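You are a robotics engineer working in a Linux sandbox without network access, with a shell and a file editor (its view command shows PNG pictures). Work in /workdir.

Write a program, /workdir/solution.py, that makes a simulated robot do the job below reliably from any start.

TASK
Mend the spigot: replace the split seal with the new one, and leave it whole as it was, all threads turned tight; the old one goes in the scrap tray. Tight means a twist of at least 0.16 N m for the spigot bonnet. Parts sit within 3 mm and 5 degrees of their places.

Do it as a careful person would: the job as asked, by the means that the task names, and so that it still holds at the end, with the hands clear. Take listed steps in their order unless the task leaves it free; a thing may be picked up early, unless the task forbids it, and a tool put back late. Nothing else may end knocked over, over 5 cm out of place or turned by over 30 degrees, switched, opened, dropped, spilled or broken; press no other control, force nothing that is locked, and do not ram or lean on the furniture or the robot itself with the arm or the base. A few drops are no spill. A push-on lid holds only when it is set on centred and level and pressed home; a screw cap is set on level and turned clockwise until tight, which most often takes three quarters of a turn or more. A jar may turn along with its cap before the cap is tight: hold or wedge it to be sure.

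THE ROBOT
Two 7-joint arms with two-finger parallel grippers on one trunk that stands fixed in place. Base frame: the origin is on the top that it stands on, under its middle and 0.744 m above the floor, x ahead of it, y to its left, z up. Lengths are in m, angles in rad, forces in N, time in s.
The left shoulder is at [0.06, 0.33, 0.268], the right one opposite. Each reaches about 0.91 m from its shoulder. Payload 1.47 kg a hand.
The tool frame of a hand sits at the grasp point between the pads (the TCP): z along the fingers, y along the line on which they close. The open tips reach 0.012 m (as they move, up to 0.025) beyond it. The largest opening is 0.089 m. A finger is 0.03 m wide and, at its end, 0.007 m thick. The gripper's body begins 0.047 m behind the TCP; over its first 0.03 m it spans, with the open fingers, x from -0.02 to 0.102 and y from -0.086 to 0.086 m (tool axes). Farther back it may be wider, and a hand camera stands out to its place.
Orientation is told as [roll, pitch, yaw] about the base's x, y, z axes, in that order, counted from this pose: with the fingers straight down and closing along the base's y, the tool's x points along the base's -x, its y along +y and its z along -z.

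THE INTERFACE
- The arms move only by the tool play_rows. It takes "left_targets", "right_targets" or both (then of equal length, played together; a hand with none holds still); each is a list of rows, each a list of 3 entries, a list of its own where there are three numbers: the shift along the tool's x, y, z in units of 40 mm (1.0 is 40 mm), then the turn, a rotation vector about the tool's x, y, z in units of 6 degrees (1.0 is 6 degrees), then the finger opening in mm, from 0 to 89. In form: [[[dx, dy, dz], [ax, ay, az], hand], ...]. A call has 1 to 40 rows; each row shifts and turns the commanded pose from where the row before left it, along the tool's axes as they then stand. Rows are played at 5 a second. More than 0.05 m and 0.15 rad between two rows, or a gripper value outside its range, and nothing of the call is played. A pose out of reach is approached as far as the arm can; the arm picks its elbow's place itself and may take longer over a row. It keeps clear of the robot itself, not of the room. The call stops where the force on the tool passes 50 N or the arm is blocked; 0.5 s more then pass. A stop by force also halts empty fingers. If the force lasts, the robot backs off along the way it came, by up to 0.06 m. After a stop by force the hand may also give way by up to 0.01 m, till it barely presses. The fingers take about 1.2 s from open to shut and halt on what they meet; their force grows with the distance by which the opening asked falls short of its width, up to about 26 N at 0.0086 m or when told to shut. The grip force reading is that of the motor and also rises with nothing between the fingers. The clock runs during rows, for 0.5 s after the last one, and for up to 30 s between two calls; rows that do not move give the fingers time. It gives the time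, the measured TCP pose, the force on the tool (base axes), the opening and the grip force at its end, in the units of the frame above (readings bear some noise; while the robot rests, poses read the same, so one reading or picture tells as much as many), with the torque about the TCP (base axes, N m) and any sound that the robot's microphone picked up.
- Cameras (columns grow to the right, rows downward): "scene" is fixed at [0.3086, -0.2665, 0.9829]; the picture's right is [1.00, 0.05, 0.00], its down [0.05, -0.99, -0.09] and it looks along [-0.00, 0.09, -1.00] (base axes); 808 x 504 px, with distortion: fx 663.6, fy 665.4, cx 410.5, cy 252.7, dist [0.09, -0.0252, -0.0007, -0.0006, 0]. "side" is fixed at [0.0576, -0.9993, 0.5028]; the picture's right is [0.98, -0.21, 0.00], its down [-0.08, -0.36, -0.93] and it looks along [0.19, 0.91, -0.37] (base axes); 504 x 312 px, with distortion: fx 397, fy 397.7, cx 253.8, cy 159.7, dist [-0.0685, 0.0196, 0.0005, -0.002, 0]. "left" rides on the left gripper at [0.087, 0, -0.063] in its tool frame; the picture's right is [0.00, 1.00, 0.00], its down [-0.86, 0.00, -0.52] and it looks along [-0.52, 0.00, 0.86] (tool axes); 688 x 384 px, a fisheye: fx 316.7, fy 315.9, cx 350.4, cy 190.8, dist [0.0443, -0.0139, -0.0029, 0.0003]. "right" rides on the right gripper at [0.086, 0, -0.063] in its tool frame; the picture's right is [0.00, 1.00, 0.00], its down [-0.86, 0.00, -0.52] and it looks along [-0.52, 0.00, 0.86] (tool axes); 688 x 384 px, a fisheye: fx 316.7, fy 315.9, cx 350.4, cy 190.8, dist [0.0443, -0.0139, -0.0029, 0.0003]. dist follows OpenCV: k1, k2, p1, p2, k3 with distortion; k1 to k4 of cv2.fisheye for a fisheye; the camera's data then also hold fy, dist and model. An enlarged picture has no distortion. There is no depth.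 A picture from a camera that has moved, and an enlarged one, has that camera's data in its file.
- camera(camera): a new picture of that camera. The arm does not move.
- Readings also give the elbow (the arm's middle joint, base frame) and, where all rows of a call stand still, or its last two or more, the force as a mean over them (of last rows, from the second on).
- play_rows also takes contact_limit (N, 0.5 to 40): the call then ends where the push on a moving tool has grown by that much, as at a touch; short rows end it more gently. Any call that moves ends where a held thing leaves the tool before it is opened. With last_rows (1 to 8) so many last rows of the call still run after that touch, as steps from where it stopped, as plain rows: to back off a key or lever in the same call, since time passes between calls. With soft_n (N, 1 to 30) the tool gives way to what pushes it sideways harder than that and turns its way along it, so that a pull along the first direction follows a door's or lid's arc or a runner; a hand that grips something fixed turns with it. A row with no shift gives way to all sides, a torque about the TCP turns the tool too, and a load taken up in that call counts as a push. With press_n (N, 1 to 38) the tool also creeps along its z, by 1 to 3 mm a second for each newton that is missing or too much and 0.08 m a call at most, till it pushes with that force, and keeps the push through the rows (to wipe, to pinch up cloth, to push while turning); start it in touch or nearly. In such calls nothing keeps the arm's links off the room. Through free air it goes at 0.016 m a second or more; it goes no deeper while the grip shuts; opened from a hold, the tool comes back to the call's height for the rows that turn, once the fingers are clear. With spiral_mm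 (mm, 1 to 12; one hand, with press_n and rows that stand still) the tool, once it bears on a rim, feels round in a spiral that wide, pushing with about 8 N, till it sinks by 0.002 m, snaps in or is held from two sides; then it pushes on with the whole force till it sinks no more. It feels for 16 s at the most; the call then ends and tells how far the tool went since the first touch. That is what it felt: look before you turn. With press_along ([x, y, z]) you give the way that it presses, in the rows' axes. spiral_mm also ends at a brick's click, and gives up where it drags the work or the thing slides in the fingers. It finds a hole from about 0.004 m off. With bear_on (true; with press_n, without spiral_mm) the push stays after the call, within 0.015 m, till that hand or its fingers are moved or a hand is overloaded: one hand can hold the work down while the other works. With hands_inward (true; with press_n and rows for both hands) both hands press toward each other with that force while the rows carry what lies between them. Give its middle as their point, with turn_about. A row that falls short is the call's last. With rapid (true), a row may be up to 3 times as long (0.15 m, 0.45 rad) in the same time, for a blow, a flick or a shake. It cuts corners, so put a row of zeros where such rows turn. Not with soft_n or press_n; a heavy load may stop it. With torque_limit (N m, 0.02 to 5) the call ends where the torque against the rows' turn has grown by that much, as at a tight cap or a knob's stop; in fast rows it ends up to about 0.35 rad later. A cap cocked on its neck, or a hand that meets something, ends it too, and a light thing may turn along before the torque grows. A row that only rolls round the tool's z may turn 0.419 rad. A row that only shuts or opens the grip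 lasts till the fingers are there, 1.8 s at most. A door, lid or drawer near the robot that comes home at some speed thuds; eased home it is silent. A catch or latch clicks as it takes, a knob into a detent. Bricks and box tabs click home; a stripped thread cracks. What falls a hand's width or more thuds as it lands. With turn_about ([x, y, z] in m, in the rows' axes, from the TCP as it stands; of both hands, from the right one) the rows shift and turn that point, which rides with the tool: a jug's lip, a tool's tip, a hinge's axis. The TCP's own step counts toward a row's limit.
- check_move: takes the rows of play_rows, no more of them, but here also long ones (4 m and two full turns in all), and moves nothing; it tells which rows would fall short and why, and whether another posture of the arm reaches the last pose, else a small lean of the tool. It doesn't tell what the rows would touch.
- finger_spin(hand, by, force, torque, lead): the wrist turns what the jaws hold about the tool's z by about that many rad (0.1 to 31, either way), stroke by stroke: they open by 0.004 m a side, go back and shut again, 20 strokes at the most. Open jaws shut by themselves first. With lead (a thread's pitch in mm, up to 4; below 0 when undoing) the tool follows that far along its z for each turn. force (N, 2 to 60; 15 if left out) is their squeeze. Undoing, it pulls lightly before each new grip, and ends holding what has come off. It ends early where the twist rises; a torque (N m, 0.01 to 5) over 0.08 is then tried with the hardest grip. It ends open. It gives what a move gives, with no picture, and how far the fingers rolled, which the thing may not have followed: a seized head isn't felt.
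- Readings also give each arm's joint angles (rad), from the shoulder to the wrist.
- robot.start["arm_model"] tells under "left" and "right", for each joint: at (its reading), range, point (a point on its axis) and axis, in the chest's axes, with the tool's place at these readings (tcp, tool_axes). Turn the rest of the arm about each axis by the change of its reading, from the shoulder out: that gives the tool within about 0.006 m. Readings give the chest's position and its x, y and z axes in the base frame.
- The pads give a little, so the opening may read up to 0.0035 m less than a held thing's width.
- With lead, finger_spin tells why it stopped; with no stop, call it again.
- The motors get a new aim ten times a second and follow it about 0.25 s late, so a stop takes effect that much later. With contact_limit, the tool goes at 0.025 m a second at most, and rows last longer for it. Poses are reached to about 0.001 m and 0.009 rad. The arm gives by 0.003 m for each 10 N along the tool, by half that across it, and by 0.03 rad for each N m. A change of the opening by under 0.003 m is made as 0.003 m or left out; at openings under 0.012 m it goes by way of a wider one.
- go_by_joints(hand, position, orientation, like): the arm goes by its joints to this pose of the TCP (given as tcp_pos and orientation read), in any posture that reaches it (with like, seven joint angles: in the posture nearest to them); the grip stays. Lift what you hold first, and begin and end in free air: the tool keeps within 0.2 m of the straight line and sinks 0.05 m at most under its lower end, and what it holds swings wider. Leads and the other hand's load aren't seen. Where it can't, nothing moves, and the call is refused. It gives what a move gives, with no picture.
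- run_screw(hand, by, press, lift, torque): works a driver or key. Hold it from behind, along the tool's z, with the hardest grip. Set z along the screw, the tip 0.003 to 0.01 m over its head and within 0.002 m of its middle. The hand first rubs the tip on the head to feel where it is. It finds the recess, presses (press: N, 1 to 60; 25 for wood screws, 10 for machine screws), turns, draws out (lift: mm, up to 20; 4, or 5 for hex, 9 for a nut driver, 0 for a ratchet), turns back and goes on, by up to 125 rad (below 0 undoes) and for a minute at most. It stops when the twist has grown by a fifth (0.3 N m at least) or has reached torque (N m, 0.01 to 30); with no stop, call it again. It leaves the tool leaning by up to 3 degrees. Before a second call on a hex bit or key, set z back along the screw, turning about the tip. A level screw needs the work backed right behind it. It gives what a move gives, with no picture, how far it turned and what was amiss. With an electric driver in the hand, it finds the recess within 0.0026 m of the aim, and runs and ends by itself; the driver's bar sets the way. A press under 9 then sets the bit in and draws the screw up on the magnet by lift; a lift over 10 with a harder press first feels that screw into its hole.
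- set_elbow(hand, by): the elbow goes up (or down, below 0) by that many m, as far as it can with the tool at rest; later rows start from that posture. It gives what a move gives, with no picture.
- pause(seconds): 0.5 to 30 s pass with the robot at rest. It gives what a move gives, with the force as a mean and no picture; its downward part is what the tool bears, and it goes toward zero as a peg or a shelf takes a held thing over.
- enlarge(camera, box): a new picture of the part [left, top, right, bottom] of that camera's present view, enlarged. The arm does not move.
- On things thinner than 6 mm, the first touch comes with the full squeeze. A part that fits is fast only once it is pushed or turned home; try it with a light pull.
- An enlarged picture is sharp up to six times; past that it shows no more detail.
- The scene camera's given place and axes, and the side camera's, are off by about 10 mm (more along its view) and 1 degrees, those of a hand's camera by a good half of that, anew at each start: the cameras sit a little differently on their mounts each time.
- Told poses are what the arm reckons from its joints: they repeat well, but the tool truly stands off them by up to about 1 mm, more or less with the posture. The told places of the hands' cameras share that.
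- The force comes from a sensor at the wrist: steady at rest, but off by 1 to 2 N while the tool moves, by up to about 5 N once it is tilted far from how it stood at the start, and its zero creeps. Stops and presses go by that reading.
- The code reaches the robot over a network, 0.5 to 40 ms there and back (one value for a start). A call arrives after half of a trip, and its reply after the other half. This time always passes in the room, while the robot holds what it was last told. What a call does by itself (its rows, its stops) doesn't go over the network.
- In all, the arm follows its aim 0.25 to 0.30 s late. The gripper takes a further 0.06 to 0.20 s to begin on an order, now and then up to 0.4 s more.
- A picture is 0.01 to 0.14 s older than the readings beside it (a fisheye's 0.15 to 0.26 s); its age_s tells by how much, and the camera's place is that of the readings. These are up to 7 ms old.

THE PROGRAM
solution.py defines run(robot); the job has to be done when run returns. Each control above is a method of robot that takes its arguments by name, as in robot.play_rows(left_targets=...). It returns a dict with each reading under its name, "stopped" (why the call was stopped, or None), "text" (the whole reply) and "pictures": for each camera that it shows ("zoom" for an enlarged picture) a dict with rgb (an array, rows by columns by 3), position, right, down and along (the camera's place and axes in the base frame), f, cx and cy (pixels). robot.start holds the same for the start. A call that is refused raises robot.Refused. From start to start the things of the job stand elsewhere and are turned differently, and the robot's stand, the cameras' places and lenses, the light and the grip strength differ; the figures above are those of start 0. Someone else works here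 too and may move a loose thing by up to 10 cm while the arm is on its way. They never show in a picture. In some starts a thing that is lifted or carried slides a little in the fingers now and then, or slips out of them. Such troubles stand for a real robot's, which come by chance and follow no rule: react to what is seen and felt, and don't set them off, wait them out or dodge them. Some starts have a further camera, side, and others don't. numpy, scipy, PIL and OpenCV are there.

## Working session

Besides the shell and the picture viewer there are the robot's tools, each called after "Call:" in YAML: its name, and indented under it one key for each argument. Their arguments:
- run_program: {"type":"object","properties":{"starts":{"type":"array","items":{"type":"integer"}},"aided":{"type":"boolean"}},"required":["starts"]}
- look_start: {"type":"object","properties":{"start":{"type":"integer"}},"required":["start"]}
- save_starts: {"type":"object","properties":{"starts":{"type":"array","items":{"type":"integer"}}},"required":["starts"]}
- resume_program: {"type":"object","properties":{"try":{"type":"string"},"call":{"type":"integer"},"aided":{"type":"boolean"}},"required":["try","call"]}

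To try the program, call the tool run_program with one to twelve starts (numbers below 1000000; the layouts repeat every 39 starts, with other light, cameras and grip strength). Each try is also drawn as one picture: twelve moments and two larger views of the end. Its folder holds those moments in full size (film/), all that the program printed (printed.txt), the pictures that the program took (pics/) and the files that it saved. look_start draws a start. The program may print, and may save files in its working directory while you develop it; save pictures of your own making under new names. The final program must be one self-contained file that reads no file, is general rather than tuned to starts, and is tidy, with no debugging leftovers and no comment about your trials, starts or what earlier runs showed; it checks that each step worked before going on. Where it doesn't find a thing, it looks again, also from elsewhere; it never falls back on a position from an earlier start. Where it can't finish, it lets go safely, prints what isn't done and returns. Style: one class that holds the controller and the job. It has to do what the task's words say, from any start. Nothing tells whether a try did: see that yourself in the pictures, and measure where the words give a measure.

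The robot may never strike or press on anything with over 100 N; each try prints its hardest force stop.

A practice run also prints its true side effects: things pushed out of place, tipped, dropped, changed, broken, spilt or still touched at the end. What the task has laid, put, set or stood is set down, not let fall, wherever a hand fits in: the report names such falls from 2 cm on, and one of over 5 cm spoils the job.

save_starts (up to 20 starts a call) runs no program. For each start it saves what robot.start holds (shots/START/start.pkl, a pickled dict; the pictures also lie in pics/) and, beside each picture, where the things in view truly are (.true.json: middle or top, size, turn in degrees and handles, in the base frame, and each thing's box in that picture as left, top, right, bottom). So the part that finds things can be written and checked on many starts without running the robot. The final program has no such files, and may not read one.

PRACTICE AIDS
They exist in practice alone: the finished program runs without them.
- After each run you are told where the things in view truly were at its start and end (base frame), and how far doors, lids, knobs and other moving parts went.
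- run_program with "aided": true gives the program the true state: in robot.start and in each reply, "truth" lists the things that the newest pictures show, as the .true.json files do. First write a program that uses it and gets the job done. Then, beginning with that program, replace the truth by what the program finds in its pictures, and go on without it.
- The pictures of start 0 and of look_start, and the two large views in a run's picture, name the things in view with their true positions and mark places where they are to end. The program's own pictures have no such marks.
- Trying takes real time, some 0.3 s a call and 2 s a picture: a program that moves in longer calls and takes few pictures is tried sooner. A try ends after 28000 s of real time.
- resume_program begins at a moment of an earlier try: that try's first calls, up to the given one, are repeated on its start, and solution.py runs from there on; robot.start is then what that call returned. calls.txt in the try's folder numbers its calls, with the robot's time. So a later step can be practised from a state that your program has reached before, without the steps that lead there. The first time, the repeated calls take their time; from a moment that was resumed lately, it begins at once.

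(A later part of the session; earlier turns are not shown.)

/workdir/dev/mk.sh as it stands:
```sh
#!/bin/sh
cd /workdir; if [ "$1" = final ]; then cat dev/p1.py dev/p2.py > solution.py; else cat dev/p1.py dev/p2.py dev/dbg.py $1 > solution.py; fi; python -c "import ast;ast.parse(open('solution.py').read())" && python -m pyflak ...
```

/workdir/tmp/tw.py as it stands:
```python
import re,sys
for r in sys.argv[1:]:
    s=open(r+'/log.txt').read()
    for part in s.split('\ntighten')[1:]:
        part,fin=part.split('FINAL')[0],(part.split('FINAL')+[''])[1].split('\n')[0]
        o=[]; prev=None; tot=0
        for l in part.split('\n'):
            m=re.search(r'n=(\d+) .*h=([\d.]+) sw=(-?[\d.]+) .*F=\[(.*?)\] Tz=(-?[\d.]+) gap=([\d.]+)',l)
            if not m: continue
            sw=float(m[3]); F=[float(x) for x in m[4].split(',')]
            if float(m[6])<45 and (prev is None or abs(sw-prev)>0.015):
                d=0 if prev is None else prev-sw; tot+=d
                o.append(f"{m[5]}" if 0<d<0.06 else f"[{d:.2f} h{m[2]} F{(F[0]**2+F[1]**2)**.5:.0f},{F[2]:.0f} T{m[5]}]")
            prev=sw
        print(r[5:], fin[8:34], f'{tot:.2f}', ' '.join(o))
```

Call:
run_program:
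  starts: [1030,1039,1035,1040,1041,1042,1043,1044,1045,1046,1047,1048]

```text
start 1030: the program ran to its end; ended at 556 s after 338 calls; force stops 0; side effects: none; picture: runs/052_start1030/film.png
truly, at the start (base frame, m): new seal middle [0.098, -0.217, 0.019], turned -151.0 degrees; spigot bonnet middle [0.169, -0.242, 0.101], turned -102.0 degrees; scrap tray top [0.243, -0.088, 0.002], turned 76.0 degrees; pump plunger middle [0.48, 0.077, 0.05], turned -102.0 degrees; portion ring middle [0.394, 0.008, 0.005], turned -102.0 degrees; collar nut middle [0.381, 0.092, 0.009], turned -102.0 degrees; leaflet middle [0.401, -0.258, 0.13], turned -100.0 degrees; syrup server middle [0.417, 0.218, 0.048], turned -102.0 degrees; leaflet middle [0.699, 0.159, 0.13], turned -102.0 degrees; pump head middle [0.279, 0.093, 0.013], turned -12.0 degrees; scrap tray middle [0.243, -0.088, 0.009], turned -104.0 degrees; valve ball middle [0.29, 0.223, 0.011], turned -102.0 degrees
truly, at the end (base frame, m): new seal middle [0.169, -0.242, 0.077], turned -128.0 degrees; spigot bonnet middle [0.169, -0.242, 0.101], turned -100.0 degrees; split seal middle [0.242, -0.088, 0.023], turned -82.0 degrees; scrap tray top [0.243, -0.088, 0.002], turned 76.0 degrees; scrap tray middle [0.243, -0.088, 0.009], turned -104.0 degrees; leaflet middle [0.401, -0.258, 0.13], turned -100.0 degrees; portion ring middle [0.394, 0.008, 0.005], turned -102.0 degrees; pump head middle [0.279, 0.093, 0.013], turned -12.0 degrees; collar nut middle [0.381, 0.092, 0.009], turned -102.0 degrees; valve ball middle [0.29, 0.223, 0.011], turned -102.0 degrees; syrup server middle [0.417, 0.218, 0.048], turned -102.0 degrees; ball rest middle [0.294, 0.243, 0.002], turned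 -102.0 degrees
The spigot is mended.

start 1039: the program ran to its end; ended at 345 s after 236 calls; force stops 0; side effects: none; picture: runs/052_start1039/film.png
truly, at the start (base frame, m): new seal middle [0.173, -0.278, 0.012], turned -54.0 degrees; spigot bonnet middle [0.208, -0.178, 0.094], turned -92.0 degrees; scrap tray top [0.133, -0.052, -0.005], turned 72.0 degrees; leaflet middle [0.445, -0.181, 0.123], turned -93.0 degrees; portion ring middle [0.388, 0.105, -0.002], turned -92.0 degrees; scrap tray middle [0.133, -0.052, 0.002], turned -108.0 degrees
truly, at the end (base frame, m): new seal middle [0.208, -0.178, 0.07], turned -61.0 degrees; spigot bonnet middle [0.208, -0.178, 0.094], turned -90.0 degrees; split seal middle [0.132, -0.053, 0.016], turned -77.0 degrees; scrap tray top [0.133, -0.052, -0.005], turned 72.0 degrees; scrap tray middle [0.133, -0.052, 0.002], turned -108.0 degrees; pump head middle [0.261, 0.17, 0.006], turned -2.0 degrees; leaflet middle [0.445, -0.181, 0.123], turned -93.0 degrees; portion ring middle [0.388, 0.105, -0.002], turned -92.0 degrees; collar nut middle [0.361, 0.187, 0.002], turned -92.0 degrees
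The spigot is mended.

start 1035: the program ran to its end; ended at 331 s after 228 calls; force stops 0; side effects: none; picture: runs/052_start1035/film.png
truly, at the start (base frame, m): new seal middle [0.089, -0.121, 0.017], turned 76.0 degrees; spigot bonnet middle [0.18, -0.14, 0.099], turned -84.0 degrees; scrap tray top [0.214, 0.03, 0.0], turned 116.0 degrees; leaflet middle [0.431, -0.085, 0.128], turned -89.0 degrees; scrap tray middle [0.214, 0.03, 0.007], turned -64.0 degrees; portion ring middle [0.319, 0.166, 0.003], turned -84.0 degrees; pump plunger middle [0.38, 0.258, 0.048], turned -84.0 degrees; collar nut middle [0.281, 0.243, 0.007], turned -84.0 degrees
truly, at the end (base frame, m): new seal middle [0.18, -0.14, 0.075], turned 84.0 degrees; spigot bonnet middle [0.18, -0.14, 0.099], turned -83.0 degrees; split seal middle [0.214, 0.029, 0.021], turned -81.0 degrees; scrap tray top [0.214, 0.03, 0.0], turned 116.0 degrees; scrap tray middle [0.214, 0.03, 0.007], turned -64.0 degrees; leaflet middle [0.431, -0.085, 0.128], turned -89.0 degrees; portion ring middle [0.319, 0.166, 0.003], turned -84.0 degrees; pump head middle [0.184, 0.213, 0.011], turned 6.0 degrees; collar nut middle [0.281, 0.243, 0.007], turned -84.0 degrees; pump plunger middle [0.38, 0.258, 0.048], turned -84.0 degrees; valve ball middle [0.156, 0.34, 0.009], turned -84.0 degrees; syrup server middle [0.278, 0.373, 0.046], turned -84.0 degrees; ball rest middle [0.154, 0.36, 0.0], turned -84.0 degrees
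Trouble: the split seal slipped out of the fingers
The spigot is mended.

start 1040: the program ran to its end; ended at 342 s after 233 calls; force stops 0; side effects: none; picture: runs/052_start1040/film.png
truly, at the start (base frame, m): new seal middle [0.292, -0.325, 0.014], turned 91.0 degrees; spigot bonnet middle [0.237, -0.173, 0.096], turned -87.0 degrees; scrap tray top [0.112, -0.106, -0.003], turned 68.0 degrees; leaflet middle [0.491, -0.146, 0.125], turned -77.0 degrees; portion ring middle [0.39, 0.126, 0.0], turned -87.0 degrees
truly, at the end (base frame, m): new seal middle [0.237, -0.173, 0.072], turned 91.0 degrees; spigot bonnet middle [0.237, -0.173, 0.096], turned -86.0 degrees; split seal middle [0.112, -0.107, 0.018], turned -93.0 degrees; scrap tray top [0.112, -0.106, -0.003], turned 68.0 degrees; scrap tray middle [0.112, -0.106, 0.004], turned -112.0 degrees; leaflet middle [0.491, -0.146, 0.125], turned -77.0 degrees; pump head middle [0.257, 0.179, 0.008], turned 3.0 degrees
The spigot is mended.

start 1041: the program ran to its end; ended at 374 s after 256 calls; force stops 0; side effects: none; picture: runs/052_start1041/film.png
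truly, at the start (base frame, m): new seal middle [0.201, -0.278, 0.012], turned 38.0 degrees; spigot bonnet middle [0.231, -0.166, 0.094], turned -86.0 degrees; scrap tray top [0.157, -0.043, -0.005], turned 119.0 degrees; leaflet middle [0.465, -0.131, 0.123], turned -99.0 degrees; portion ring middle [0.379, 0.136, -0.002], turned -86.0 degrees; pump plunger middle [0.442, 0.226, 0.043], turned -86.0 degrees; collar nut middle [0.343, 0.213, 0.002], turned -86.0 degrees; pump head middle [0.244, 0.186, 0.006], turned 4.0 degrees; scrap tray middle [0.157, -0.043, 0.002], turned -61.0 degrees
truly, at the end (base frame, m): new seal middle [0.231, -0.166, 0.07], turned -15.0 degrees; spigot bonnet middle [0.231, -0.166, 0.094], turned -85.0 degrees; split seal middle [0.182, -0.056, 0.01], turned -106.0 degrees; scrap tray top [0.158, -0.043, -0.005], turned 119.0 degrees; scrap tray middle [0.158, -0.043, 0.002], turned -61.0 degrees; leaflet middle [0.465, -0.131, 0.123], turned -99.0 degrees; pump head middle [0.244, 0.186, 0.006], turned 4.0 degrees; portion ring middle [0.379, 0.136, -0.002], turned -86.0 degrees; collar nut middle [0.343, 0.213, 0.002], turned -86.0 degrees
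Trouble: the bonnet slipped out of the fingers
Trouble: the split seal slipped out of the fingers
Trouble: the new seal is no longer where it was
The spigot is mended.

start 1042: the program ran to its end; ended at 349 s after 235 calls; force stops 0; side effects: none; picture: runs/052_start1042/film.png
truly, at the start (base frame, m): new seal middle [0.129, -0.141, 0.015], turned -34.0 degrees; spigot bonnet middle [0.211, -0.193, 0.097], turned -96.0 degrees; scrap tray top [0.19, -0.042, -0.003], turned 98.0 degrees; leaflet middle [0.424, -0.195, 0.126], turned -98.0 degrees; pump plunger middle [0.487, 0.156, 0.045], turned -96.0 degrees; portion ring middle [0.409, 0.078, 0.0], turned -96.0 degrees; collar nut middle [0.387, 0.161, 0.005], turned -96.0 degrees; pump head middle [0.285, 0.151, 0.008], turned -6.0 degrees; scrap tray middle [0.19, -0.042, 0.004], turned -82.0 degrees; syrup server middle [0.41, 0.289, 0.043], turned -96.0 degrees
truly, at the end (base frame, m): new seal middle [0.211, -0.193, 0.073], turned -30.0 degrees; spigot bonnet middle [0.211, -0.193, 0.097], turned -96.0 degrees; split seal middle [0.19, -0.043, 0.019], turned -101.0 degrees; scrap tray top [0.19, -0.042, -0.003], turned 98.0 degrees; scrap tray middle [0.19, -0.042, 0.004], turned -82.0 degrees; leaflet middle [0.424, -0.195, 0.126], turned -98.0 degrees; pump head middle [0.285, 0.151, 0.008], turned -6.0 degrees; portion ring middle [0.409, 0.078, 0.0], turned -96.0 degrees; collar nut middle [0.387, 0.161, 0.005], turned -96.0 degrees; pump plunger middle [0.487, 0.156, 0.045], turned -96.0 degrees; valve ball middle [0.283, 0.282, 0.006], turned -96.0 degrees
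The spigot is mended.

start 1043: the program ran to its end; ended at 405 s after 269 calls; force stops 0; side effects: none; picture: runs/052_start1043/film.png
truly, at the start (base frame, m): new seal middle [0.119, -0.159, 0.017], turned -130.0 degrees; spigot bonnet middle [0.168, -0.202, 0.099], turned -101.0 degrees; scrap tray top [0.195, -0.049, 0.0], turned 113.0 degrees; pump plunger middle [0.475, 0.121, 0.048], turned -101.0 degrees; leaflet middle [0.526, -0.236, 0.128], turned -113.0 degrees; portion ring middle [0.39, 0.05, 0.003], turned -101.0 degrees; collar nut middle [0.376, 0.135, 0.007], turned -101.0 degrees; pump head middle [0.274, 0.134, 0.011], turned -11.0 degrees; leaflet middle [0.694, 0.206, 0.128], turned -101.0 degrees; syrup server middle [0.41, 0.26, 0.046], turned -101.0 degrees; scrap tray middle [0.195, -0.049, 0.007], turned -67.0 degrees
truly, at the end (base frame, m): new seal middle [0.168, -0.202, 0.075], turned -123.0 degrees; spigot bonnet middle [0.168, -0.202, 0.099], turned -99.0 degrees; split seal middle [0.198, -0.05, 0.021], turned -100.0 degrees; scrap tray top [0.195, -0.049, 0.0], turned 113.0 degrees; scrap tray middle [0.195, -0.049, 0.007], turned -67.0 degrees; pump head middle [0.274, 0.134, 0.011], turned -11.0 degrees; portion ring middle [0.39, 0.05, 0.003], turned -101.0 degrees; collar nut middle [0.376, 0.135, 0.007], turned -101.0 degrees; pump plunger middle [0.475, 0.121, 0.048], turned -101.0 degrees; leaflet middle [0.526, -0.236, 0.128], turned -113.0 degrees; valve ball middle [0.283, 0.264, 0.009], turned -101.0 degrees
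The spigot is mended.

start 1044: the program ran to its end; ended at 383 s after 272 calls; force stops 0; side effects: none; picture: runs/052_start1044/film.png
truly, at the start (base frame, m): new seal middle [0.197, -0.461, 0.013], turned 109.0 degrees; spigot bonnet middle [0.29, -0.38, 0.095], turned -77.0 degrees; scrap tray top [0.337, -0.219, -0.005], turned 80.0 degrees; pump plunger middle [0.436, 0.041, 0.043], turned -77.0 degrees; portion ring middle [0.388, -0.058, -0.002], turned -77.0 degrees; collar nut middle [0.34, 0.013, 0.003], turned -77.0 degrees; leaflet middle [0.601, 0.208, 0.124], turned -77.0 degrees; syrup server middle [0.32, 0.141, 0.041], turned -77.0 degrees; leaflet middle [0.583, -0.264, 0.124], turned -76.0 degrees; pump head middle [0.247, -0.03, 0.006], turned 13.0 degrees; scrap tray middle [0.337, -0.219, 0.002], turned -100.0 degrees; pump cylinder middle [0.368, 0.286, 0.042], turned -77.0 degrees; valve ball middle [0.203, 0.093, 0.004], turned -77.0 degrees
truly, at the end (base frame, m): new seal middle [0.29, -0.38, 0.071], turned 169.0 degrees; spigot bonnet middle [0.29, -0.38, 0.095], turned -77.0 degrees; split seal middle [0.336, -0.22, 0.017], turned -50.0 degrees; scrap tray top [0.337, -0.219, -0.005], turned 80.0 degrees; scrap tray middle [0.337, -0.219, 0.002], turned -100.0 degrees; leaflet middle [0.583, -0.264, 0.124], turned -76.0 degrees; portion ring middle [0.388, -0.058, -0.002], turned -77.0 degrees; pump cylinder middle [0.368, 0.286, 0.042], turned -77.0 degrees; pump head middle [0.247, -0.03, 0.006], turned 13.0 degrees; collar nut middle [0.34, 0.013, 0.003], turned -77.0 degrees; pump spring middle [0.341, 0.357, 0.013], turned -77.0 degrees; pump plunger middle [0.436, 0.041, 0.043], turned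 -77.0 degrees; leaflet middle [0.601, 0.208, 0.124], turned -77.0 degrees; syrup server middle [0.32, 0.141, 0.041], turned -77.0 degrees; server lid middle [0.223, 0.288, 0.006], turned -77.0 degrees; valve ball middle [0.203, 0.093, 0.004], turned -77.0 degrees
Trouble: the split seal slipped out of the fingers
The spigot is mended.

start 1045: the program ran to its end; ended at 343 s after 230 calls; force stops 0; side effects: none; picture: runs/052_start1045/film.png
truly, at the start (base frame, m): new seal middle [0.315, -0.287, 0.016], turned -106.0 degrees; spigot bonnet middle [0.23, -0.175, 0.098], turned -83.0 degrees; scrap tray top [0.18, -0.054, -0.002], turned 123.0 degrees; leaflet middle [0.449, -0.143, 0.127], turned -81.0 degrees; portion ring middle [0.361, 0.135, 0.001], turned -83.0 degrees; pump plunger middle [0.419, 0.228, 0.046], turned -83.0 degrees; collar nut middle [0.321, 0.21, 0.006], turned -83.0 degrees; scrap tray middle [0.18, -0.054, 0.005], turned -57.0 degrees
truly, at the end (base frame, m): new seal middle [0.23, -0.175, 0.074], turned -128.0 degrees; spigot bonnet middle [0.23, -0.175, 0.098], turned -81.0 degrees; split seal middle [0.181, -0.055, 0.02], turned -82.0 degrees; scrap tray top [0.18, -0.054, -0.002], turned 123.0 degrees; scrap tray middle [0.18, -0.054, 0.005], turned -57.0 degrees; leaflet middle [0.449, -0.143, 0.127], turned -81.0 degrees; pump head middle [0.224, 0.177, 0.009], turned 7.0 degrees; portion ring middle [0.361, 0.135, 0.001], turned -83.0 degrees; collar nut middle [0.321, 0.21, 0.006], turned -83.0 degrees
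The spigot is mended.

start 1046: the program ran to its end; ended at 634 s after 385 calls; force stops 0; side effects: none; picture: runs/052_start1046/film.png
truly, at the start (base frame, m): new seal middle [0.606, 0.803, 0.013], turned 105.0 degrees; spigot bonnet middle [0.724, 0.68, 0.095], turned 128.0 degrees; scrap tray top [0.77, 0.524, -0.004], turned -55.0 degrees; leaflet middle [0.293, 0.046, 0.124], turned -52.0 degrees
truly, at the end (base frame, m): new seal middle [0.724, 0.68, 0.071], turned 145.0 degrees; spigot bonnet middle [0.724, 0.68, 0.095], turned 130.0 degrees; split seal middle [0.772, 0.522, 0.017], turned 64.0 degrees; scrap tray top [0.77, 0.524, -0.004], turned -55.0 degrees; leaflet middle [0.534, 0.478, 0.124], turned 128.0 degrees; scrap tray middle [0.77, 0.524, 0.003], turned 125.0 degrees; portion ring middle [0.77, 0.347, -0.001], turned 128.0 degrees; pump head middle [0.91, 0.381, 0.007], turned -142.0 degrees; collar nut middle [0.844, 0.303, 0.003], turned 128.0 degrees; pump plunger middle [0.768, 0.237, 0.044], turned 128.0 degrees
The spigot is mended.

start 1047: the program ran to its end; ended at 343 s after 230 calls; force stops 0; side effects: none; picture: runs/052_start1047/film.png
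truly, at the start (base frame, m): new seal middle [0.545, -0.573, 0.015], turned 87.0 degrees; spigot bonnet middle [0.482, -0.434, 0.097], turned -48.0 degrees; scrap tray top [0.377, -0.281, -0.002], turned 104.0 degrees; syrup server middle [0.26, 0.038, 0.044], turned -48.0 degrees; pump plunger middle [0.41, 0.006, 0.046], turned -48.0 degrees; collar nut middle [0.339, -0.065, 0.005], turned -48.0 degrees; scrap tray middle [0.377, -0.281, 0.005], turned -76.0 degrees; pump head middle [0.278, -0.146, 0.009], turned 42.0 degrees; portion ring middle [0.415, -0.104, 0.001], turned -48.0 degrees; valve ball middle [0.18, -0.06, 0.007], turned -48.0 degrees; pump cylinder middle [0.232, 0.189, 0.045], turned -48.0 degrees; valve ball middle [0.153, -0.03, 0.007], turned -48.0 degrees; ball rest middle [0.167, -0.045, -0.002], turned -48.0 degrees; leaflet middle [0.475, 0.231, 0.126], turned -48.0 degrees
truly, at the end (base frame, m): new seal middle [0.482, -0.434, 0.073], turned 87.0 degrees; spigot bonnet middle [0.482, -0.434, 0.097], turned -47.0 degrees; split seal middle [0.376, -0.28, 0.019], turned -1.0 degrees; scrap tray top [0.377, -0.281, -0.002], turned 104.0 degrees; scrap tray middle [0.377, -0.281, 0.005], turned -76.0 degrees; pump head middle [0.278, -0.146, 0.009], turned 42.0 degrees; portion ring middle [0.415, -0.104, 0.001], turned -48.0 degrees; leaflet middle [0.475, 0.231, 0.126], turned -48.0 degrees; collar nut middle [0.339, -0.065, 0.005], turned -48.0 degrees; pump plunger middle [0.41, 0.006, 0.046], turned -48.0 degrees; leaflet middle [0.704, -0.231, 0.126], turned -49.0 degrees; pump cylinder middle [0.232, 0.189, 0.045], turned -48.0 degrees; valve ball middle [0.18, -0.06, 0.007], turned -48.0 degrees; syrup server middle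 [0.26, 0.038, 0.044], turned -48.0 degrees; ball rest middle [0.167, -0.045, -0.002], turned -48.0 degrees; pump spring middle [0.175, 0.238, 0.016], turned -48.0 degrees
The spigot is mended.

start 1048: the program ran to its end; ended at 344 s after 235 calls; force stops 0; side effects: none; picture: runs/052_start1048/film.png
truly, at the start (base frame, m): new seal middle [0.259, -0.342, 0.019], turned 163.0 degrees; spigot bonnet middle [0.216, -0.221, 0.101], turned -96.0 degrees; scrap tray top [0.148, -0.12, 0.001], turned 120.0 degrees; portion ring middle [0.417, 0.048, 0.004], turned -96.0 degrees; leaflet middle [0.562, -0.214, 0.13], turned -88.0 degrees; pump head middle [0.295, 0.123, 0.012], turned -6.0 degrees
truly, at the end (base frame, m): new seal middle [0.216, -0.221, 0.077], turned 163.0 degrees; spigot bonnet middle [0.216, -0.221, 0.101], turned -95.0 degrees; split seal middle [0.148, -0.12, 0.023], turned -110.0 degrees; scrap tray top [0.148, -0.12, 0.001], turned 120.0 degrees; scrap tray middle [0.148, -0.12, 0.008], turned -60.0 degrees; pump head middle [0.295, 0.123, 0.012], turned -6.0 degrees; portion ring middle [0.417, 0.048, 0.004], turned -96.0 degrees
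The spigot is mended.
```

```bash
cd /workdir && dev/sum.sh runs/052* && python tmp/tw.py runs/052* | awk '{print $1,$2,$3,$4,$5, "...", $(NF-5),$(NF-4),$(NF-3),$(NF-2),$(NF-1),$NF}'
```

```text
052_start1030 | S left False | sw1.0:2.5/L0.26 | p0.0/L0.17 | p0.0/L0.17 | e77.4/L0.26 | p-0.5/L0.18 | e78.3 | sw1.2:2.5 | sw1.1:2.5/L0.26 | dz -0.2 dyaw 1.5 fit 0.88 | min n0.86 t0.74 b0.87 checks 3
052_start1035 | S left False | sw-2.5:2.5 | p0.5 | p-0.1 | !! set_down the split seal slipped out of the fingers | e74.6 | p-0.5 | e78.4 | sw-2.4:2.5 | sw-2.4:2.5 | dz 0.1 dyaw 1.8 fit 0.91 | min n0.83 t0.68 b0.95 checks 0
052_start1039 | S left False | sw-2.5:2.5 | p0.1 | p0.1 | e78.8/L0.13 | p-0.1 | e78.4 | sw-2.4:2.5 | sw-2.5:2.4 | dz 0.1 dyaw 1.3 fit 0.87 | min n0.92 t0.8 b0.92 checks 0
052_start1040 | S left False | sw-2.5:2.5 | p0.1 | p0.0 | e77.9 | p0.1 | e78.5 | sw-2.4:2.5 | sw-2.5:2.5 | dz 0.3 dyaw 0.9 fit 0.88 | min n0.73 t0.82 b0.98 checks 0
052_start1041 | S left False | sw-2.4:2.5 | !! unscrew the bonnet slipped out of the fingers | sw-2.4:2.5 | p-0.4 | p-0.2 | !! put_in_tray the split seal slipped out of the fingers | !! pick_up the new seal is no longer where it was | e78.0/L0.13 | p-0.1 | e78.4 | sw-2.5:2.4 | sw-2.5:2.4 | dz 0.3 dyaw 0.9 fit 0.93 | min n0.22 t0.76 b0.96 checks 0
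052_start1042 | S left False | sw-2.4:2.5 | p0.1 | p0.0 | e78.2 | p0.0 | hold 3.9 | e77.9 | sw-2.5:2.4 | sw-2.4:2.5 | dz 0.4 dyaw -0.4 fit 0.95 | min n0.88 t0.73 b0.95 checks 0
052_start1043 | S left False | sw-0.2:2.5 | p-0.0 | p0.1 | e77.9 | p-0.1 | e78.5 | sw-0.1:2.4 | sw-0.1:2.4 | dz 0.6 dyaw 2.0 fit 0.88 | min n0.85 t0.83 b0.93 checks 3
052_start1044 | S right True | sw-2.1:2.1 | p-0.1 | p0.1 | !! locate the split seal slipped out of the fingers | e57.9 | p-0.1 | e78.4 | sw-2.0:2.0 | sw-2.0:2.0 | dz -0.5 dyaw 0.6 fit 0.93 | min n0.9 t0.67 s0.94 b0.89 checks 0
052_start1045 | S left False | sw-2.5:2.4 | p0.1 | p0.1 | e76.0 | p-0.1 | e78.5 | sw-2.5:2.5 | sw-2.5:2.5 | dz 0.6 dyaw 1.2 fit 0.92 | min n0.86 t0.74 b0.92 checks 0
052_start1046 | S left False | sw-0.7:0.8/L0.26 | p-0.5/L0.35 | p-0.3/L0.35 | e78.4/L0.26 | p-1.3/L0.38 | e78.0/L0.27 | sw-0.8:0.8/L0.27 | sw-0.8:0.7/L0.26 | dz 0.1 dyaw 4.0 fit 0.98 | sw-0.8:0.7/L0.26 | dz 0.3 dyaw 1.7 fit 0.99 | min n0.22 t0.7 b0.86 checks 8
052_start1047 | S right False | sw-2.5:2.5 | p-0.2 | p-0.2 | e77.2 | p-0.3 | e78.9 | sw-2.4:2.5 | sw-2.5:2.5 | dz 0.5 dyaw 1.5 fit 0.9 | min n0.85 t0.86 b0.92 checks 0
052_start1048 | S left False | sw-2.4:2.5 | p-0.4 | p0.0 | e78.2 | p0.0 | e78.4 | sw-2.5:2.4 | sw-2.4:2.5 | dz 0.6 dyaw 1.4 fit 0.91 | min n0.75 t0.67 b0.91 checks 0
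052_start1030 dz -0.2 dyaw 1.5 ... T-0.08] 0.19 0.2 0.23 0.24 0.26
052_start1035 dz 0.1 dyaw 1.8 ... T-0.18] 0.21 0.2 0.24 0.26 0.29
052_start1039 dz 0.1 dyaw 1.3 ... F0,-0 T-0.23] 0.21 0.23 0.26 0.29
052_start1040 dz 0.3 dyaw 0.9 ... T-0.2] 0.22 0.24 0.26 0.26 0.29
052_start1041 dz 0.3 dyaw 0.9 ... T-0.17] 0.18 0.18 0.2 0.25 0.25
052_start1042 dz 0.4 dyaw -0.4 ... T-0.13] 0.2 0.21 0.2 0.2 0.26
052_start1043 dz 0.6 dyaw 2.0 ... T-0.06] 0.23 0.24 0.25 0.27 0.27
052_start1044 dz -0.5 dyaw 0.6 ... 0.21 0.21 0.22 0.26 0.23 0.28
052_start1045 dz 0.6 dyaw 1.2 ... T-0.24] 0.2 0.21 0.24 0.25 0.27
052_start1046 dz 0.1 dyaw 4.0 ... T-0.11] 0.2 0.22 0.23 0.24 0.26
052_start1046 dz 0.3 dyaw 1.7 ... 1.7 fit 0.99 0.05 0.28 0.28
052_start1047 dz 0.5 dyaw 1.5 ... [0.90 h100.7 F2,0 T-0.16] 0.27 0.29
052_start1048 dz 0.6 dyaw 1.4 ... T-0.18] 0.21 0.21 0.24 0.26 0.27
```

View /workdir/runs/052_start1041/film.png

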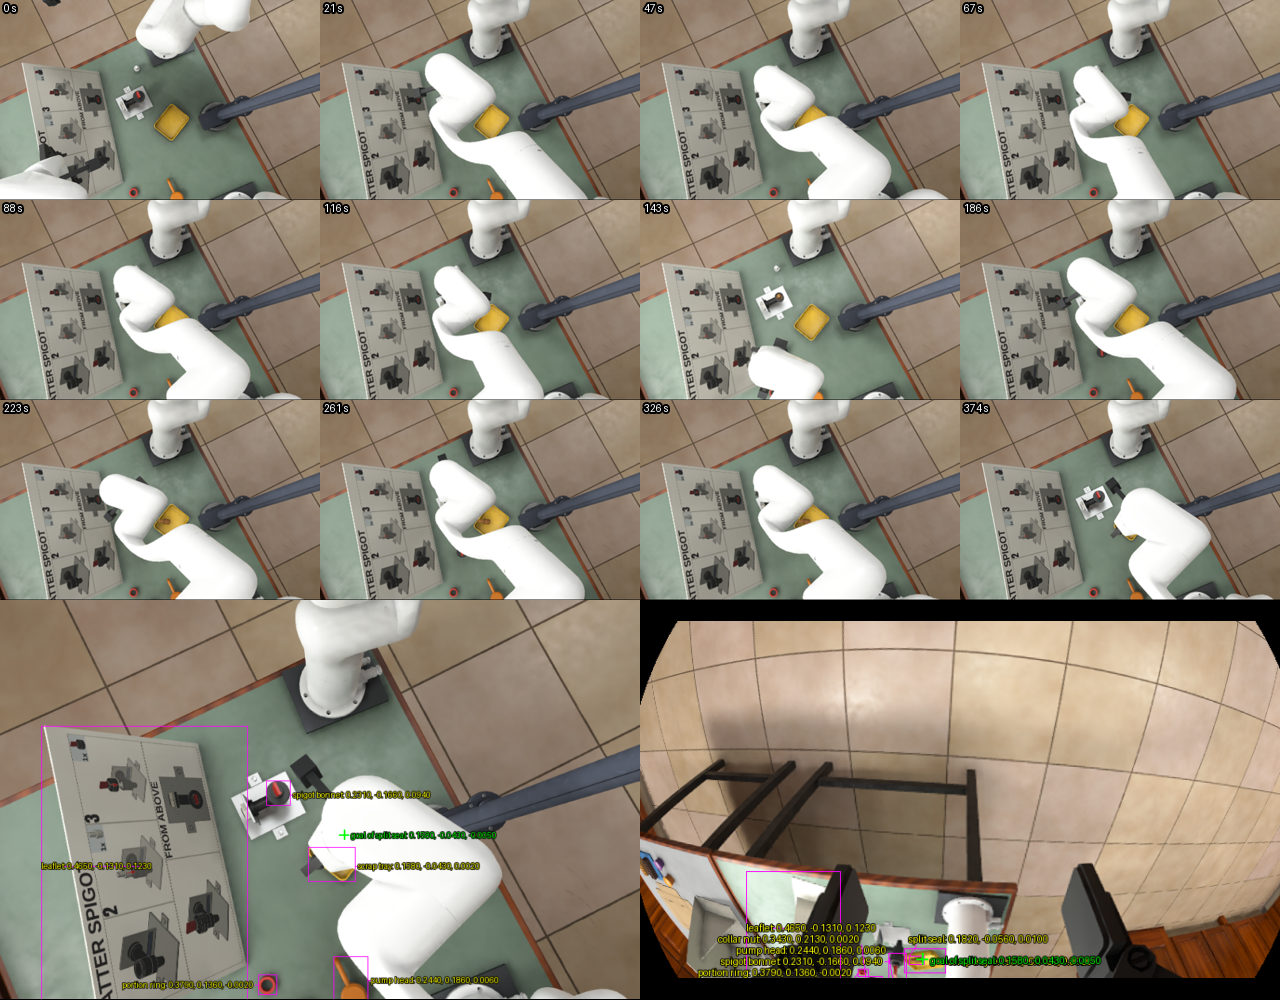

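```bash
cd /workdir && dev/mk.sh final && diff solution.py tmp/solution_051.py; tail -5 solution.py
```

```text
1465 solution.py
1457c1457
<         while steps and self.attempt(8, self.let_go, steps[0][1]):
---
>         while steps and self.attempt(6, self.let_go, steps[0][1]):
        print("Not done: " + "; ".join(what for what, _ in steps) if steps else "The spigot is mended.")


def run(robot):
    SpigotMender(robot).run()
```

Call:
run_program:
  starts: [1049,1050,1051,1052,1053,1054,1055,1056,1057,1058,1059,1060]

```text
start 1049: the program ran to its end; ended at 521 s after 354 calls; force stops 0; side effects: none; picture: runs/053_start1049/film.png
truly, at the start (base frame, m): new seal middle [0.241, -0.322, 0.02], turned -128.0 degrees; spigot bonnet middle [0.267, -0.224, 0.102], turned -84.0 degrees; scrap tray top [0.149, -0.117, 0.002], turned 84.0 degrees; leaflet middle [0.515, -0.202, 0.131], turned -84.0 degrees; portion ring middle [0.408, 0.081, 0.005], turned -84.0 degrees; pump head middle [0.272, 0.129, 0.013], turned 6.0 degrees; scrap tray middle [0.149, -0.117, 0.009], turned -96.0 degrees; collar nut middle [0.37, 0.158, 0.01], turned -84.0 degrees; pump plunger middle [0.469, 0.173, 0.05], turned -84.0 degrees
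truly, at the end (base frame, m): new seal middle [0.267, -0.224, 0.078], turned -120.0 degrees; spigot bonnet middle [0.267, -0.224, 0.102], turned -84.0 degrees; split seal middle [0.15, -0.118, 0.024], turned -88.0 degrees; scrap tray top [0.149, -0.117, 0.002], turned 84.0 degrees; scrap tray middle [0.149, -0.117, 0.009], turned -96.0 degrees; pump head middle [0.272, 0.129, 0.013], turned 6.0 degrees; leaflet middle [0.515, -0.202, 0.131], turned -84.0 degrees; portion ring middle [0.408, 0.081, 0.005], turned -84.0 degrees
Trouble: the bonnet slipped out of the fingers
Trouble: the bonnet slipped out of the fingers
The spigot is mended.

start 1050: the program ran to its end; ended at 379 s after 263 calls; force stops 0; side effects: none; picture: runs/053_start1050/film.png
truly, at the start (base frame, m): new seal middle [0.19, -0.291, 0.014], turned -70.0 degrees; spigot bonnet middle [0.241, -0.147, 0.095], turned -81.0 degrees; scrap tray top [0.146, 0.009, -0.004], turned 123.0 degrees; leaflet middle [0.539, -0.081, 0.125], turned -75.0 degrees; portion ring middle [0.365, 0.165, -0.001], turned -81.0 degrees
truly, at the end (base frame, m): new seal middle [0.241, -0.147, 0.072], turned -63.0 degrees; spigot bonnet middle [0.241, -0.147, 0.095], turned -80.0 degrees; split seal middle [0.147, 0.008, 0.018], turned -86.0 degrees; scrap tray top [0.146, 0.009, -0.004], turned 123.0 degrees; scrap tray middle [0.146, 0.009, 0.003], turned -57.0 degrees; pump head middle [0.227, 0.205, 0.007], turned 9.0 degrees; portion ring middle [0.365, 0.165, -0.001], turned -81.0 degrees; collar nut middle [0.323, 0.24, 0.004], turned -81.0 degrees; valve ball middle [0.193, 0.331, 0.005], turned -81.0 degrees
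Trouble: the bonnet slipped out of the fingers
The spigot is mended.

start 1051: the program ran to its end; ended at 478 s after 349 calls; force stops 0; side effects: none; picture: runs/053_start1051/film.png
truly, at the start (base frame, m): new seal middle [0.28, -0.309, 0.017], turned -169.0 degrees; spigot bonnet middle [0.174, -0.231, 0.099], turned -101.0 degrees; scrap tray top [0.053, -0.186, -0.001], turned 142.0 degrees; leaflet middle [0.492, -0.266, 0.128], turned -106.0 degrees; portion ring middle [0.396, 0.021, 0.002], turned -101.0 degrees; pump plunger middle [0.481, 0.091, 0.047], turned -101.0 degrees; pump head middle [0.28, 0.105, 0.01], turned -11.0 degrees; collar nut middle [0.382, 0.105, 0.007], turned -101.0 degrees
truly, at the end (base frame, m): new seal middle [0.174, -0.231, 0.075], turned -169.0 degrees; spigot bonnet middle [0.174, -0.231, 0.099], turned -99.0 degrees; split seal middle [0.051, -0.189, 0.021], turned -29.0 degrees; scrap tray top [0.053, -0.187, -0.001], turned 142.0 degrees; scrap tray middle [0.053, -0.187, 0.006], turned -38.0 degrees
The spigot is mended.

start 1052: the program ran to its end; ended at 485 s after 322 calls; force stops 0; side effects: none; picture: runs/053_start1052/film.png
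truly, at the start (base frame, m): new seal middle [0.35, -0.234, 0.013], turned 49.0 degrees; spigot bonnet middle [0.184, -0.22, 0.095], turned -101.0 degrees; scrap tray top [0.315, -0.063, -0.004], turned 82.0 degrees; leaflet middle [0.515, -0.26, 0.124], turned -90.0 degrees; scrap tray middle [0.315, -0.063, 0.003], turned -98.0 degrees; portion ring middle [0.405, 0.034, -0.001], turned -101.0 degrees; pump head middle [0.288, 0.117, 0.007], turned -11.0 degrees; pump plunger middle [0.489, 0.104, 0.044], turned -101.0 degrees; collar nut middle [0.39, 0.118, 0.003], turned -101.0 degrees
truly, at the end (base frame, m): new seal middle [0.184, -0.22, 0.071], turned 35.0 degrees; spigot bonnet middle [0.184, -0.22, 0.095], turned -100.0 degrees; split seal middle [0.317, -0.064, 0.017], turned -87.0 degrees; scrap tray top [0.315, -0.063, -0.004], turned 82.0 degrees; scrap tray middle [0.315, -0.063, 0.003], turned -98.0 degrees; portion ring middle [0.405, 0.034, -0.001], turned -101.0 degrees; pump head middle [0.288, 0.117, 0.007], turned -11.0 degrees; collar nut middle [0.39, 0.118, 0.003], turned -101.0 degrees; leaflet middle [0.515, -0.26, 0.124], turned -90.0 degrees; pump plunger middle [0.489, 0.104, 0.044], turned -101.0 degrees; syrup server middle [0.424, 0.244, 0.042], turned -101.0 degrees; valve ball middle [0.297, 0.247, 0.004], turned -101.0 degrees; ball rest middle [0.301, 0.267, -0.004], turned -101.0 degrees
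Trouble: the bonnet slipped out of the fingers
The spigot is mended.

start 1053: the program ran to its end; ended at 348 s after 238 calls; force stops 0; side effects: none; picture: runs/053_start1053/film.png
truly, at the start (base frame, m): new seal middle [0.325, -0.323, 0.015], turned 71.0 degrees; spigot bonnet middle [0.26, -0.196, 0.097], turned -81.0 degrees; scrap tray top [0.201, -0.321, -0.003], turned -156.0 degrees; leaflet middle [0.498, -0.128, 0.126], turned -63.0 degrees; portion ring middle [0.38, 0.118, 0.0], turned -81.0 degrees; pump plunger middle [0.435, 0.214, 0.045], turned -81.0 degrees; collar nut middle [0.337, 0.192, 0.005], turned -81.0 degrees; pump head middle [0.242, 0.157, 0.008], turned 9.0 degrees; scrap tray middle [0.201, -0.321, 0.004], turned 24.0 degrees; syrup server middle [0.326, 0.322, 0.043], turned -81.0 degrees
truly, at the end (base frame, m): new seal middle [0.259, -0.195, 0.073], turned 72.0 degrees; spigot bonnet middle [0.26, -0.196, 0.097], turned -82.0 degrees; split seal middle [0.196, -0.321, 0.019], turned -87.0 degrees; scrap tray top [0.201, -0.321, -0.003], turned -156.0 degrees; scrap tray middle [0.201, -0.321, 0.004], turned 24.0 degrees; leaflet middle [0.498, -0.128, 0.126], turned -63.0 degrees
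The spigot is mended.

start 1054: the program ran to its end; ended at 346 s after 241 calls; force stops 0; side effects: none; picture: runs/053_start1054/film.png
truly, at the start (base frame, m): new seal middle [0.574, -0.661, 0.021], turned 75.0 degrees; spigot bonnet middle [0.456, -0.573, 0.102], turned -60.0 degrees; scrap tray top [0.334, -0.513, 0.003], turned 130.0 degrees; pump cylinder middle [0.34, 0.087, 0.05], turned -60.0 degrees; syrup server middle [0.335, -0.065, 0.049], turned -60.0 degrees; leaflet middle [0.585, 0.079, 0.132], turned -60.0 degrees; scrap tray middle [0.334, -0.513, 0.01], turned -50.0 degrees; pump plunger middle [0.476, -0.128, 0.051], turned -60.0 degrees; pump spring middle [0.293, 0.147, 0.021], turned -60.0 degrees; collar nut middle [0.392, -0.183, 0.011], turned -60.0 degrees; pump head middle [0.315, -0.25, 0.014], turned 30.0 degrees; server lid middle [0.201, 0.047, 0.014], turned -60.0 degrees; valve ball middle [0.217, -0.111, 0.012], turned -60.0 degrees; valve ball middle [0.237, -0.145, 0.012], turned -60.0 degrees; leaflet middle [0.678, -0.427, 0.132], turned -69.0 degrees; ball rest middle [0.227, -0.128, 0.003], turned -60.0 degrees
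truly, at the end (base frame, m): new seal middle [0.456, -0.573, 0.079], turned 25.0 degrees; spigot bonnet middle [0.456, -0.573, 0.102], turned -60.0 degrees; split seal middle [0.334, -0.515, 0.025], turned -64.0 degrees; scrap tray top [0.334, -0.513, 0.003], turned 130.0 degrees; scrap tray middle [0.334, -0.513, 0.01], turned -50.0 degrees; pump head middle [0.315, -0.25, 0.014], turned 30.0 degrees; leaflet middle [0.678, -0.427, 0.132], turned -69.0 degrees; pump spring middle [0.293, 0.147, 0.021], turned -60.0 degrees; pump cylinder middle [0.34, 0.087, 0.05], turned -60.0 degrees; portion ring middle [0.458, -0.237, 0.006], turned -60.0 degrees; collar nut middle [0.392, -0.183, 0.011], turned -60.0 degrees; leaflet middle [0.585, 0.079, 0.132], turned -60.0 degrees
Trouble: the new seal is no longer where it was
The spigot is mended.

start 1055: the program ran to its end; ended at 357 s after 252 calls; force stops 0; side effects: none; picture: runs/053_start1055/film.png
truly, at the start (base frame, m): new seal middle [0.161, -0.214, 0.019], turned -161.0 degrees; spigot bonnet middle [0.244, -0.174, 0.101], turned -83.0 degrees; scrap tray top [0.186, -0.033, 0.001], turned 96.0 degrees; leaflet middle [0.459, -0.143, 0.13], turned -81.0 degrees; scrap tray middle [0.186, -0.033, 0.008], turned -84.0 degrees; portion ring middle [0.379, 0.134, 0.004], turned -83.0 degrees; pump head middle [0.243, 0.178, 0.012], turned 7.0 degrees; collar nut middle [0.34, 0.21, 0.009], turned -83.0 degrees
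truly, at the end (base frame, m): new seal middle [0.244, -0.174, 0.077], turned 177.0 degrees; spigot bonnet middle [0.244, -0.174, 0.101], turned -83.0 degrees; split seal middle [0.188, -0.035, 0.023], turned -81.0 degrees; scrap tray top [0.186, -0.033, 0.001], turned 96.0 degrees; scrap tray middle [0.186, -0.033, 0.008], turned -84.0 degrees; leaflet middle [0.459, -0.143, 0.13], turned -81.0 degrees; pump head middle [0.243, 0.178, 0.012], turned 7.0 degrees; portion ring middle [0.379, 0.134, 0.004], turned -83.0 degrees; collar nut middle [0.34, 0.21, 0.009], turned -83.0 degrees; valve ball middle [0.213, 0.305, 0.01], turned -83.0 degrees; pump plunger middle [0.438, 0.226, 0.049], turned -83.0 degrees
The spigot is mended.

start 1056: the program ran to its end; ended at 482 s after 267 calls; force stops 0; side effects: none; picture: runs/053_start1056/film.png
truly, at the start (base frame, m): new seal middle [0.18, -0.458, 0.021], turned -168.0 degrees; spigot bonnet middle [0.216, -0.295, 0.103], turned -92.0 degrees; scrap tray top [0.181, -0.127, 0.003], turned 124.0 degrees; pump plunger middle [0.468, 0.072, 0.051], turned -92.0 degrees; portion ring middle [0.395, -0.011, 0.006], turned -92.0 degrees; collar nut middle [0.368, 0.07, 0.011], turned -92.0 degrees; leaflet middle [0.46, -0.267, 0.132], turned -93.0 degrees; syrup server middle [0.382, 0.2, 0.049], turned -92.0 degrees; pump head middle [0.267, 0.054, 0.014], turned -2.0 degrees; leaflet middle [0.67, 0.191, 0.132], turned -92.0 degrees; valve ball middle [0.256, 0.184, 0.012], turned -92.0 degrees; scrap tray middle [0.181, -0.127, 0.01], turned -56.0 degrees; ball rest middle [0.257, 0.204, 0.003], turned -92.0 degrees; pump cylinder middle [0.466, 0.327, 0.05], turned -92.0 degrees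; valve ball middle [0.257, 0.224, 0.012], turned -92.0 degrees
truly, at the end (base frame, m): new seal middle [0.216, -0.295, 0.079], turned -168.0 degrees; spigot bonnet middle [0.216, -0.295, 0.103], turned -96.0 degrees; split seal middle [0.182, -0.128, 0.025], turned -84.0 degrees; scrap tray top [0.181, -0.127, 0.003], turned 124.0 degrees; scrap tray middle [0.181, -0.127, 0.01], turned -56.0 degrees; pump cylinder middle [0.466, 0.327, 0.05], turned -92.0 degrees; pump head middle [0.267, 0.054, 0.014], turned -2.0 degrees; syrup server middle [0.382, 0.2, 0.049], turned -92.0 degrees; leaflet middle [0.46, -0.267, 0.132], turned -93.0 degrees; portion ring middle [0.395, -0.011, 0.006], turned -92.0 degrees; pump spring middle [0.458, 0.403, 0.021], turned -92.0 degrees; server lid middle [0.327, 0.367, 0.015], turned -92.0 degrees; collar nut middle [0.368, 0.07, 0.011], turned -92.0 degrees; valve ball middle [0.257, 0.224, 0.012], turned -92.0 degrees; valve ball middle [0.256, 0.184, 0.012], turned -92.0 degrees; ball rest middle [0.257, 0.204, 0.003], turned -92.0 degrees
The spigot is mended.

start 1057: the program ran to its end; ended at 395 s after 266 calls; force stops 0; side effects: none; picture: runs/053_start1057/film.png
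truly, at the start (base frame, m): new seal middle [0.27, -0.339, 0.016], turned -75.0 degrees; spigot bonnet middle [0.222, -0.247, 0.098], turned -90.0 degrees; scrap tray top [0.16, -0.128, -0.002], turned 128.0 degrees; leaflet middle [0.551, -0.23, 0.127], turned -94.0 degrees; portion ring middle [0.391, 0.044, 0.001], turned -90.0 degrees; pump plunger middle [0.46, 0.13, 0.046], turned -90.0 degrees; collar nut middle [0.36, 0.124, 0.006], turned -90.0 degrees; pump head middle [0.26, 0.104, 0.009], turned 0.0 degrees; scrap tray middle [0.16, -0.128, 0.005], turned -52.0 degrees
truly, at the end (base frame, m): new seal middle [0.223, -0.247, 0.074], turned -83.0 degrees; spigot bonnet middle [0.222, -0.247, 0.098], turned -88.0 degrees; split seal middle [0.16, -0.128, 0.02], turned -88.0 degrees; scrap tray top [0.16, -0.129, -0.002], turned 128.0 degrees; scrap tray middle [0.16, -0.129, 0.005], turned -52.0 degrees; pump head middle [0.26, 0.104, 0.009], turned 0.0 degrees; portion ring middle [0.391, 0.044, 0.001], turned -90.0 degrees; collar nut middle [0.36, 0.124, 0.006], turned -90.0 degrees
The spigot is mended.

start 1058: the program ran to its end; ended at 510 s after 348 calls; force stops 0; side effects: none; picture: runs/053_start1058/film.png
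truly, at the start (base frame, m): new seal middle [0.177, -0.435, 0.015], turned -20.0 degrees; spigot bonnet middle [0.206, -0.263, 0.097], turned -96.0 degrees; scrap tray top [0.304, -0.104, -0.003], turned 112.0 degrees; portion ring middle [0.404, 0.009, 0.0], turned -96.0 degrees; scrap tray middle [0.304, -0.104, 0.004], turned -68.0 degrees; pump plunger middle [0.482, 0.086, 0.045], turned -96.0 degrees; collar nut middle [0.382, 0.091, 0.005], turned -96.0 degrees; pump head middle [0.28, 0.082, 0.008], turned -6.0 degrees; leaflet middle [0.571, -0.282, 0.126], turned -108.0 degrees; syrup server middle [0.405, 0.22, 0.043], turned -96.0 degrees; valve ball middle [0.278, 0.212, 0.006], turned -96.0 degrees
truly, at the end (base frame, m): new seal middle [0.206, -0.263, 0.073], turned 46.0 degrees; spigot bonnet middle [0.206, -0.263, 0.097], turned -95.0 degrees; split seal middle [0.304, -0.103, 0.019], turned -79.0 degrees; scrap tray top [0.304, -0.104, -0.003], turned 112.0 degrees; scrap tray middle [0.304, -0.104, 0.004], turned -68.0 degrees; portion ring middle [0.404, 0.009, 0.0], turned -96.0 degrees; pump head middle [0.28, 0.082, 0.008], turned -6.0 degrees; collar nut middle [0.382, 0.091, 0.005], turned -96.0 degrees; pump plunger middle [0.482, 0.086, 0.045], turned -96.0 degrees; pump cylinder middle [0.497, 0.341, 0.044], turned -96.0 degrees; syrup server middle [0.405, 0.22, 0.043], turned -96.0 degrees; leaflet middle [0.571, -0.282, 0.126], turned -108.0 degrees; server lid middle [0.361, 0.39, 0.008], turned -96.0 degrees; pump spring middle [0.495, 0.417, 0.015], turned -96.0 degrees; valve ball middle [0.282, 0.252, 0.006], turned -96.0 degrees; valve ball middle [0.278, 0.212, 0.006], turned -96.0 degrees
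The spigot is mended.

start 1059: the program ran to its end; ended at 427 s after 280 calls; force stops 1, the hardest at 50 N; side effects: none; picture: runs/053_start1059/film.png
truly, at the start (base frame, m): new seal middle [0.333, -0.341, 0.019], turned 120.0 degrees; spigot bonnet middle [0.201, -0.242, 0.101], turned -86.0 degrees; scrap tray top [0.129, -0.114, 0.001], turned 126.0 degrees; leaflet middle [0.47, -0.203, 0.13], turned -92.0 degrees; portion ring middle [0.353, 0.058, 0.004], turned -86.0 degrees; pump plunger middle [0.417, 0.147, 0.049], turned -86.0 degrees; collar nut middle [0.318, 0.136, 0.009], turned -86.0 degrees; pump head middle [0.219, 0.11, 0.012], turned 4.0 degrees; scrap tray middle [0.129, -0.114, 0.008], turned -54.0 degrees
truly, at the end (base frame, m): new seal middle [0.201, -0.242, 0.077], turned 115.0 degrees; spigot bonnet middle [0.201, -0.242, 0.101], turned -84.0 degrees; split seal middle [0.13, -0.114, 0.023], turned -104.0 degrees; scrap tray top [0.129, -0.114, 0.001], turned 126.0 degrees; scrap tray middle [0.129, -0.114, 0.008], turned -54.0 degrees; pump head middle [0.219, 0.11, 0.012], turned 4.0 degrees; portion ring middle [0.353, 0.058, 0.004], turned -86.0 degrees; leaflet middle [0.47, -0.203, 0.13], turned -92.0 degrees; collar nut middle [0.318, 0.136, 0.009], turned -86.0 degrees
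Trouble: stopped in row 3 (left hand): the force on the tool passed its limit at 50 N (the readings are from after the stop); the commanded pose is now the measured one
The spigot is mended.

start 1060: the program ran to its end; ended at 358 s after 248 calls; force stops 0; side effects: none; picture: runs/053_start1060/film.png
truly, at the start (base frame, m): new seal middle [0.174, -0.233, 0.02], turned 88.0 degrees; spigot bonnet middle [0.246, -0.176, 0.102], turned -85.0 degrees; scrap tray top [0.271, 0.014, 0.002], turned 88.0 degrees; leaflet middle [0.517, -0.128, 0.131], turned -97.0 degrees; scrap tray middle [0.271, 0.014, 0.009], turned -92.0 degrees; portion ring middle [0.391, 0.127, 0.005], turned -85.0 degrees; pump plunger middle [0.453, 0.218, 0.05], turned -85.0 degrees; collar nut middle [0.354, 0.204, 0.01], turned -85.0 degrees; pump head middle [0.256, 0.176, 0.013], turned 5.0 degrees
truly, at the end (base frame, m): new seal middle [0.246, -0.176, 0.078], turned 81.0 degrees; spigot bonnet middle [0.246, -0.176, 0.102], turned -83.0 degrees; split seal middle [0.272, 0.013, 0.024], turned -66.0 degrees; scrap tray top [0.271, 0.013, 0.002], turned 88.0 degrees; scrap tray middle [0.271, 0.013, 0.009], turned -92.0 degrees; pump head middle [0.256, 0.176, 0.013], turned 5.0 degrees; portion ring middle [0.391, 0.127, 0.005], turned -85.0 degrees; leaflet middle [0.517, -0.128, 0.131], turned -97.0 degrees; collar nut middle [0.354, 0.204, 0.01], turned -85.0 degrees; pump plunger middle [0.453, 0.218, 0.05], turned -85.0 degrees; valve ball middle [0.23, 0.304, 0.011], turned -85.0 degrees; syrup server middle [0.353, 0.335, 0.048], turned -85.0 degrees; ball rest middle [0.228, 0.324, 0.002], turned -85.0 degrees; valve ball middle [0.227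, 0.344, 0.011], turned -85.0 degrees
The spigot is mended.
```

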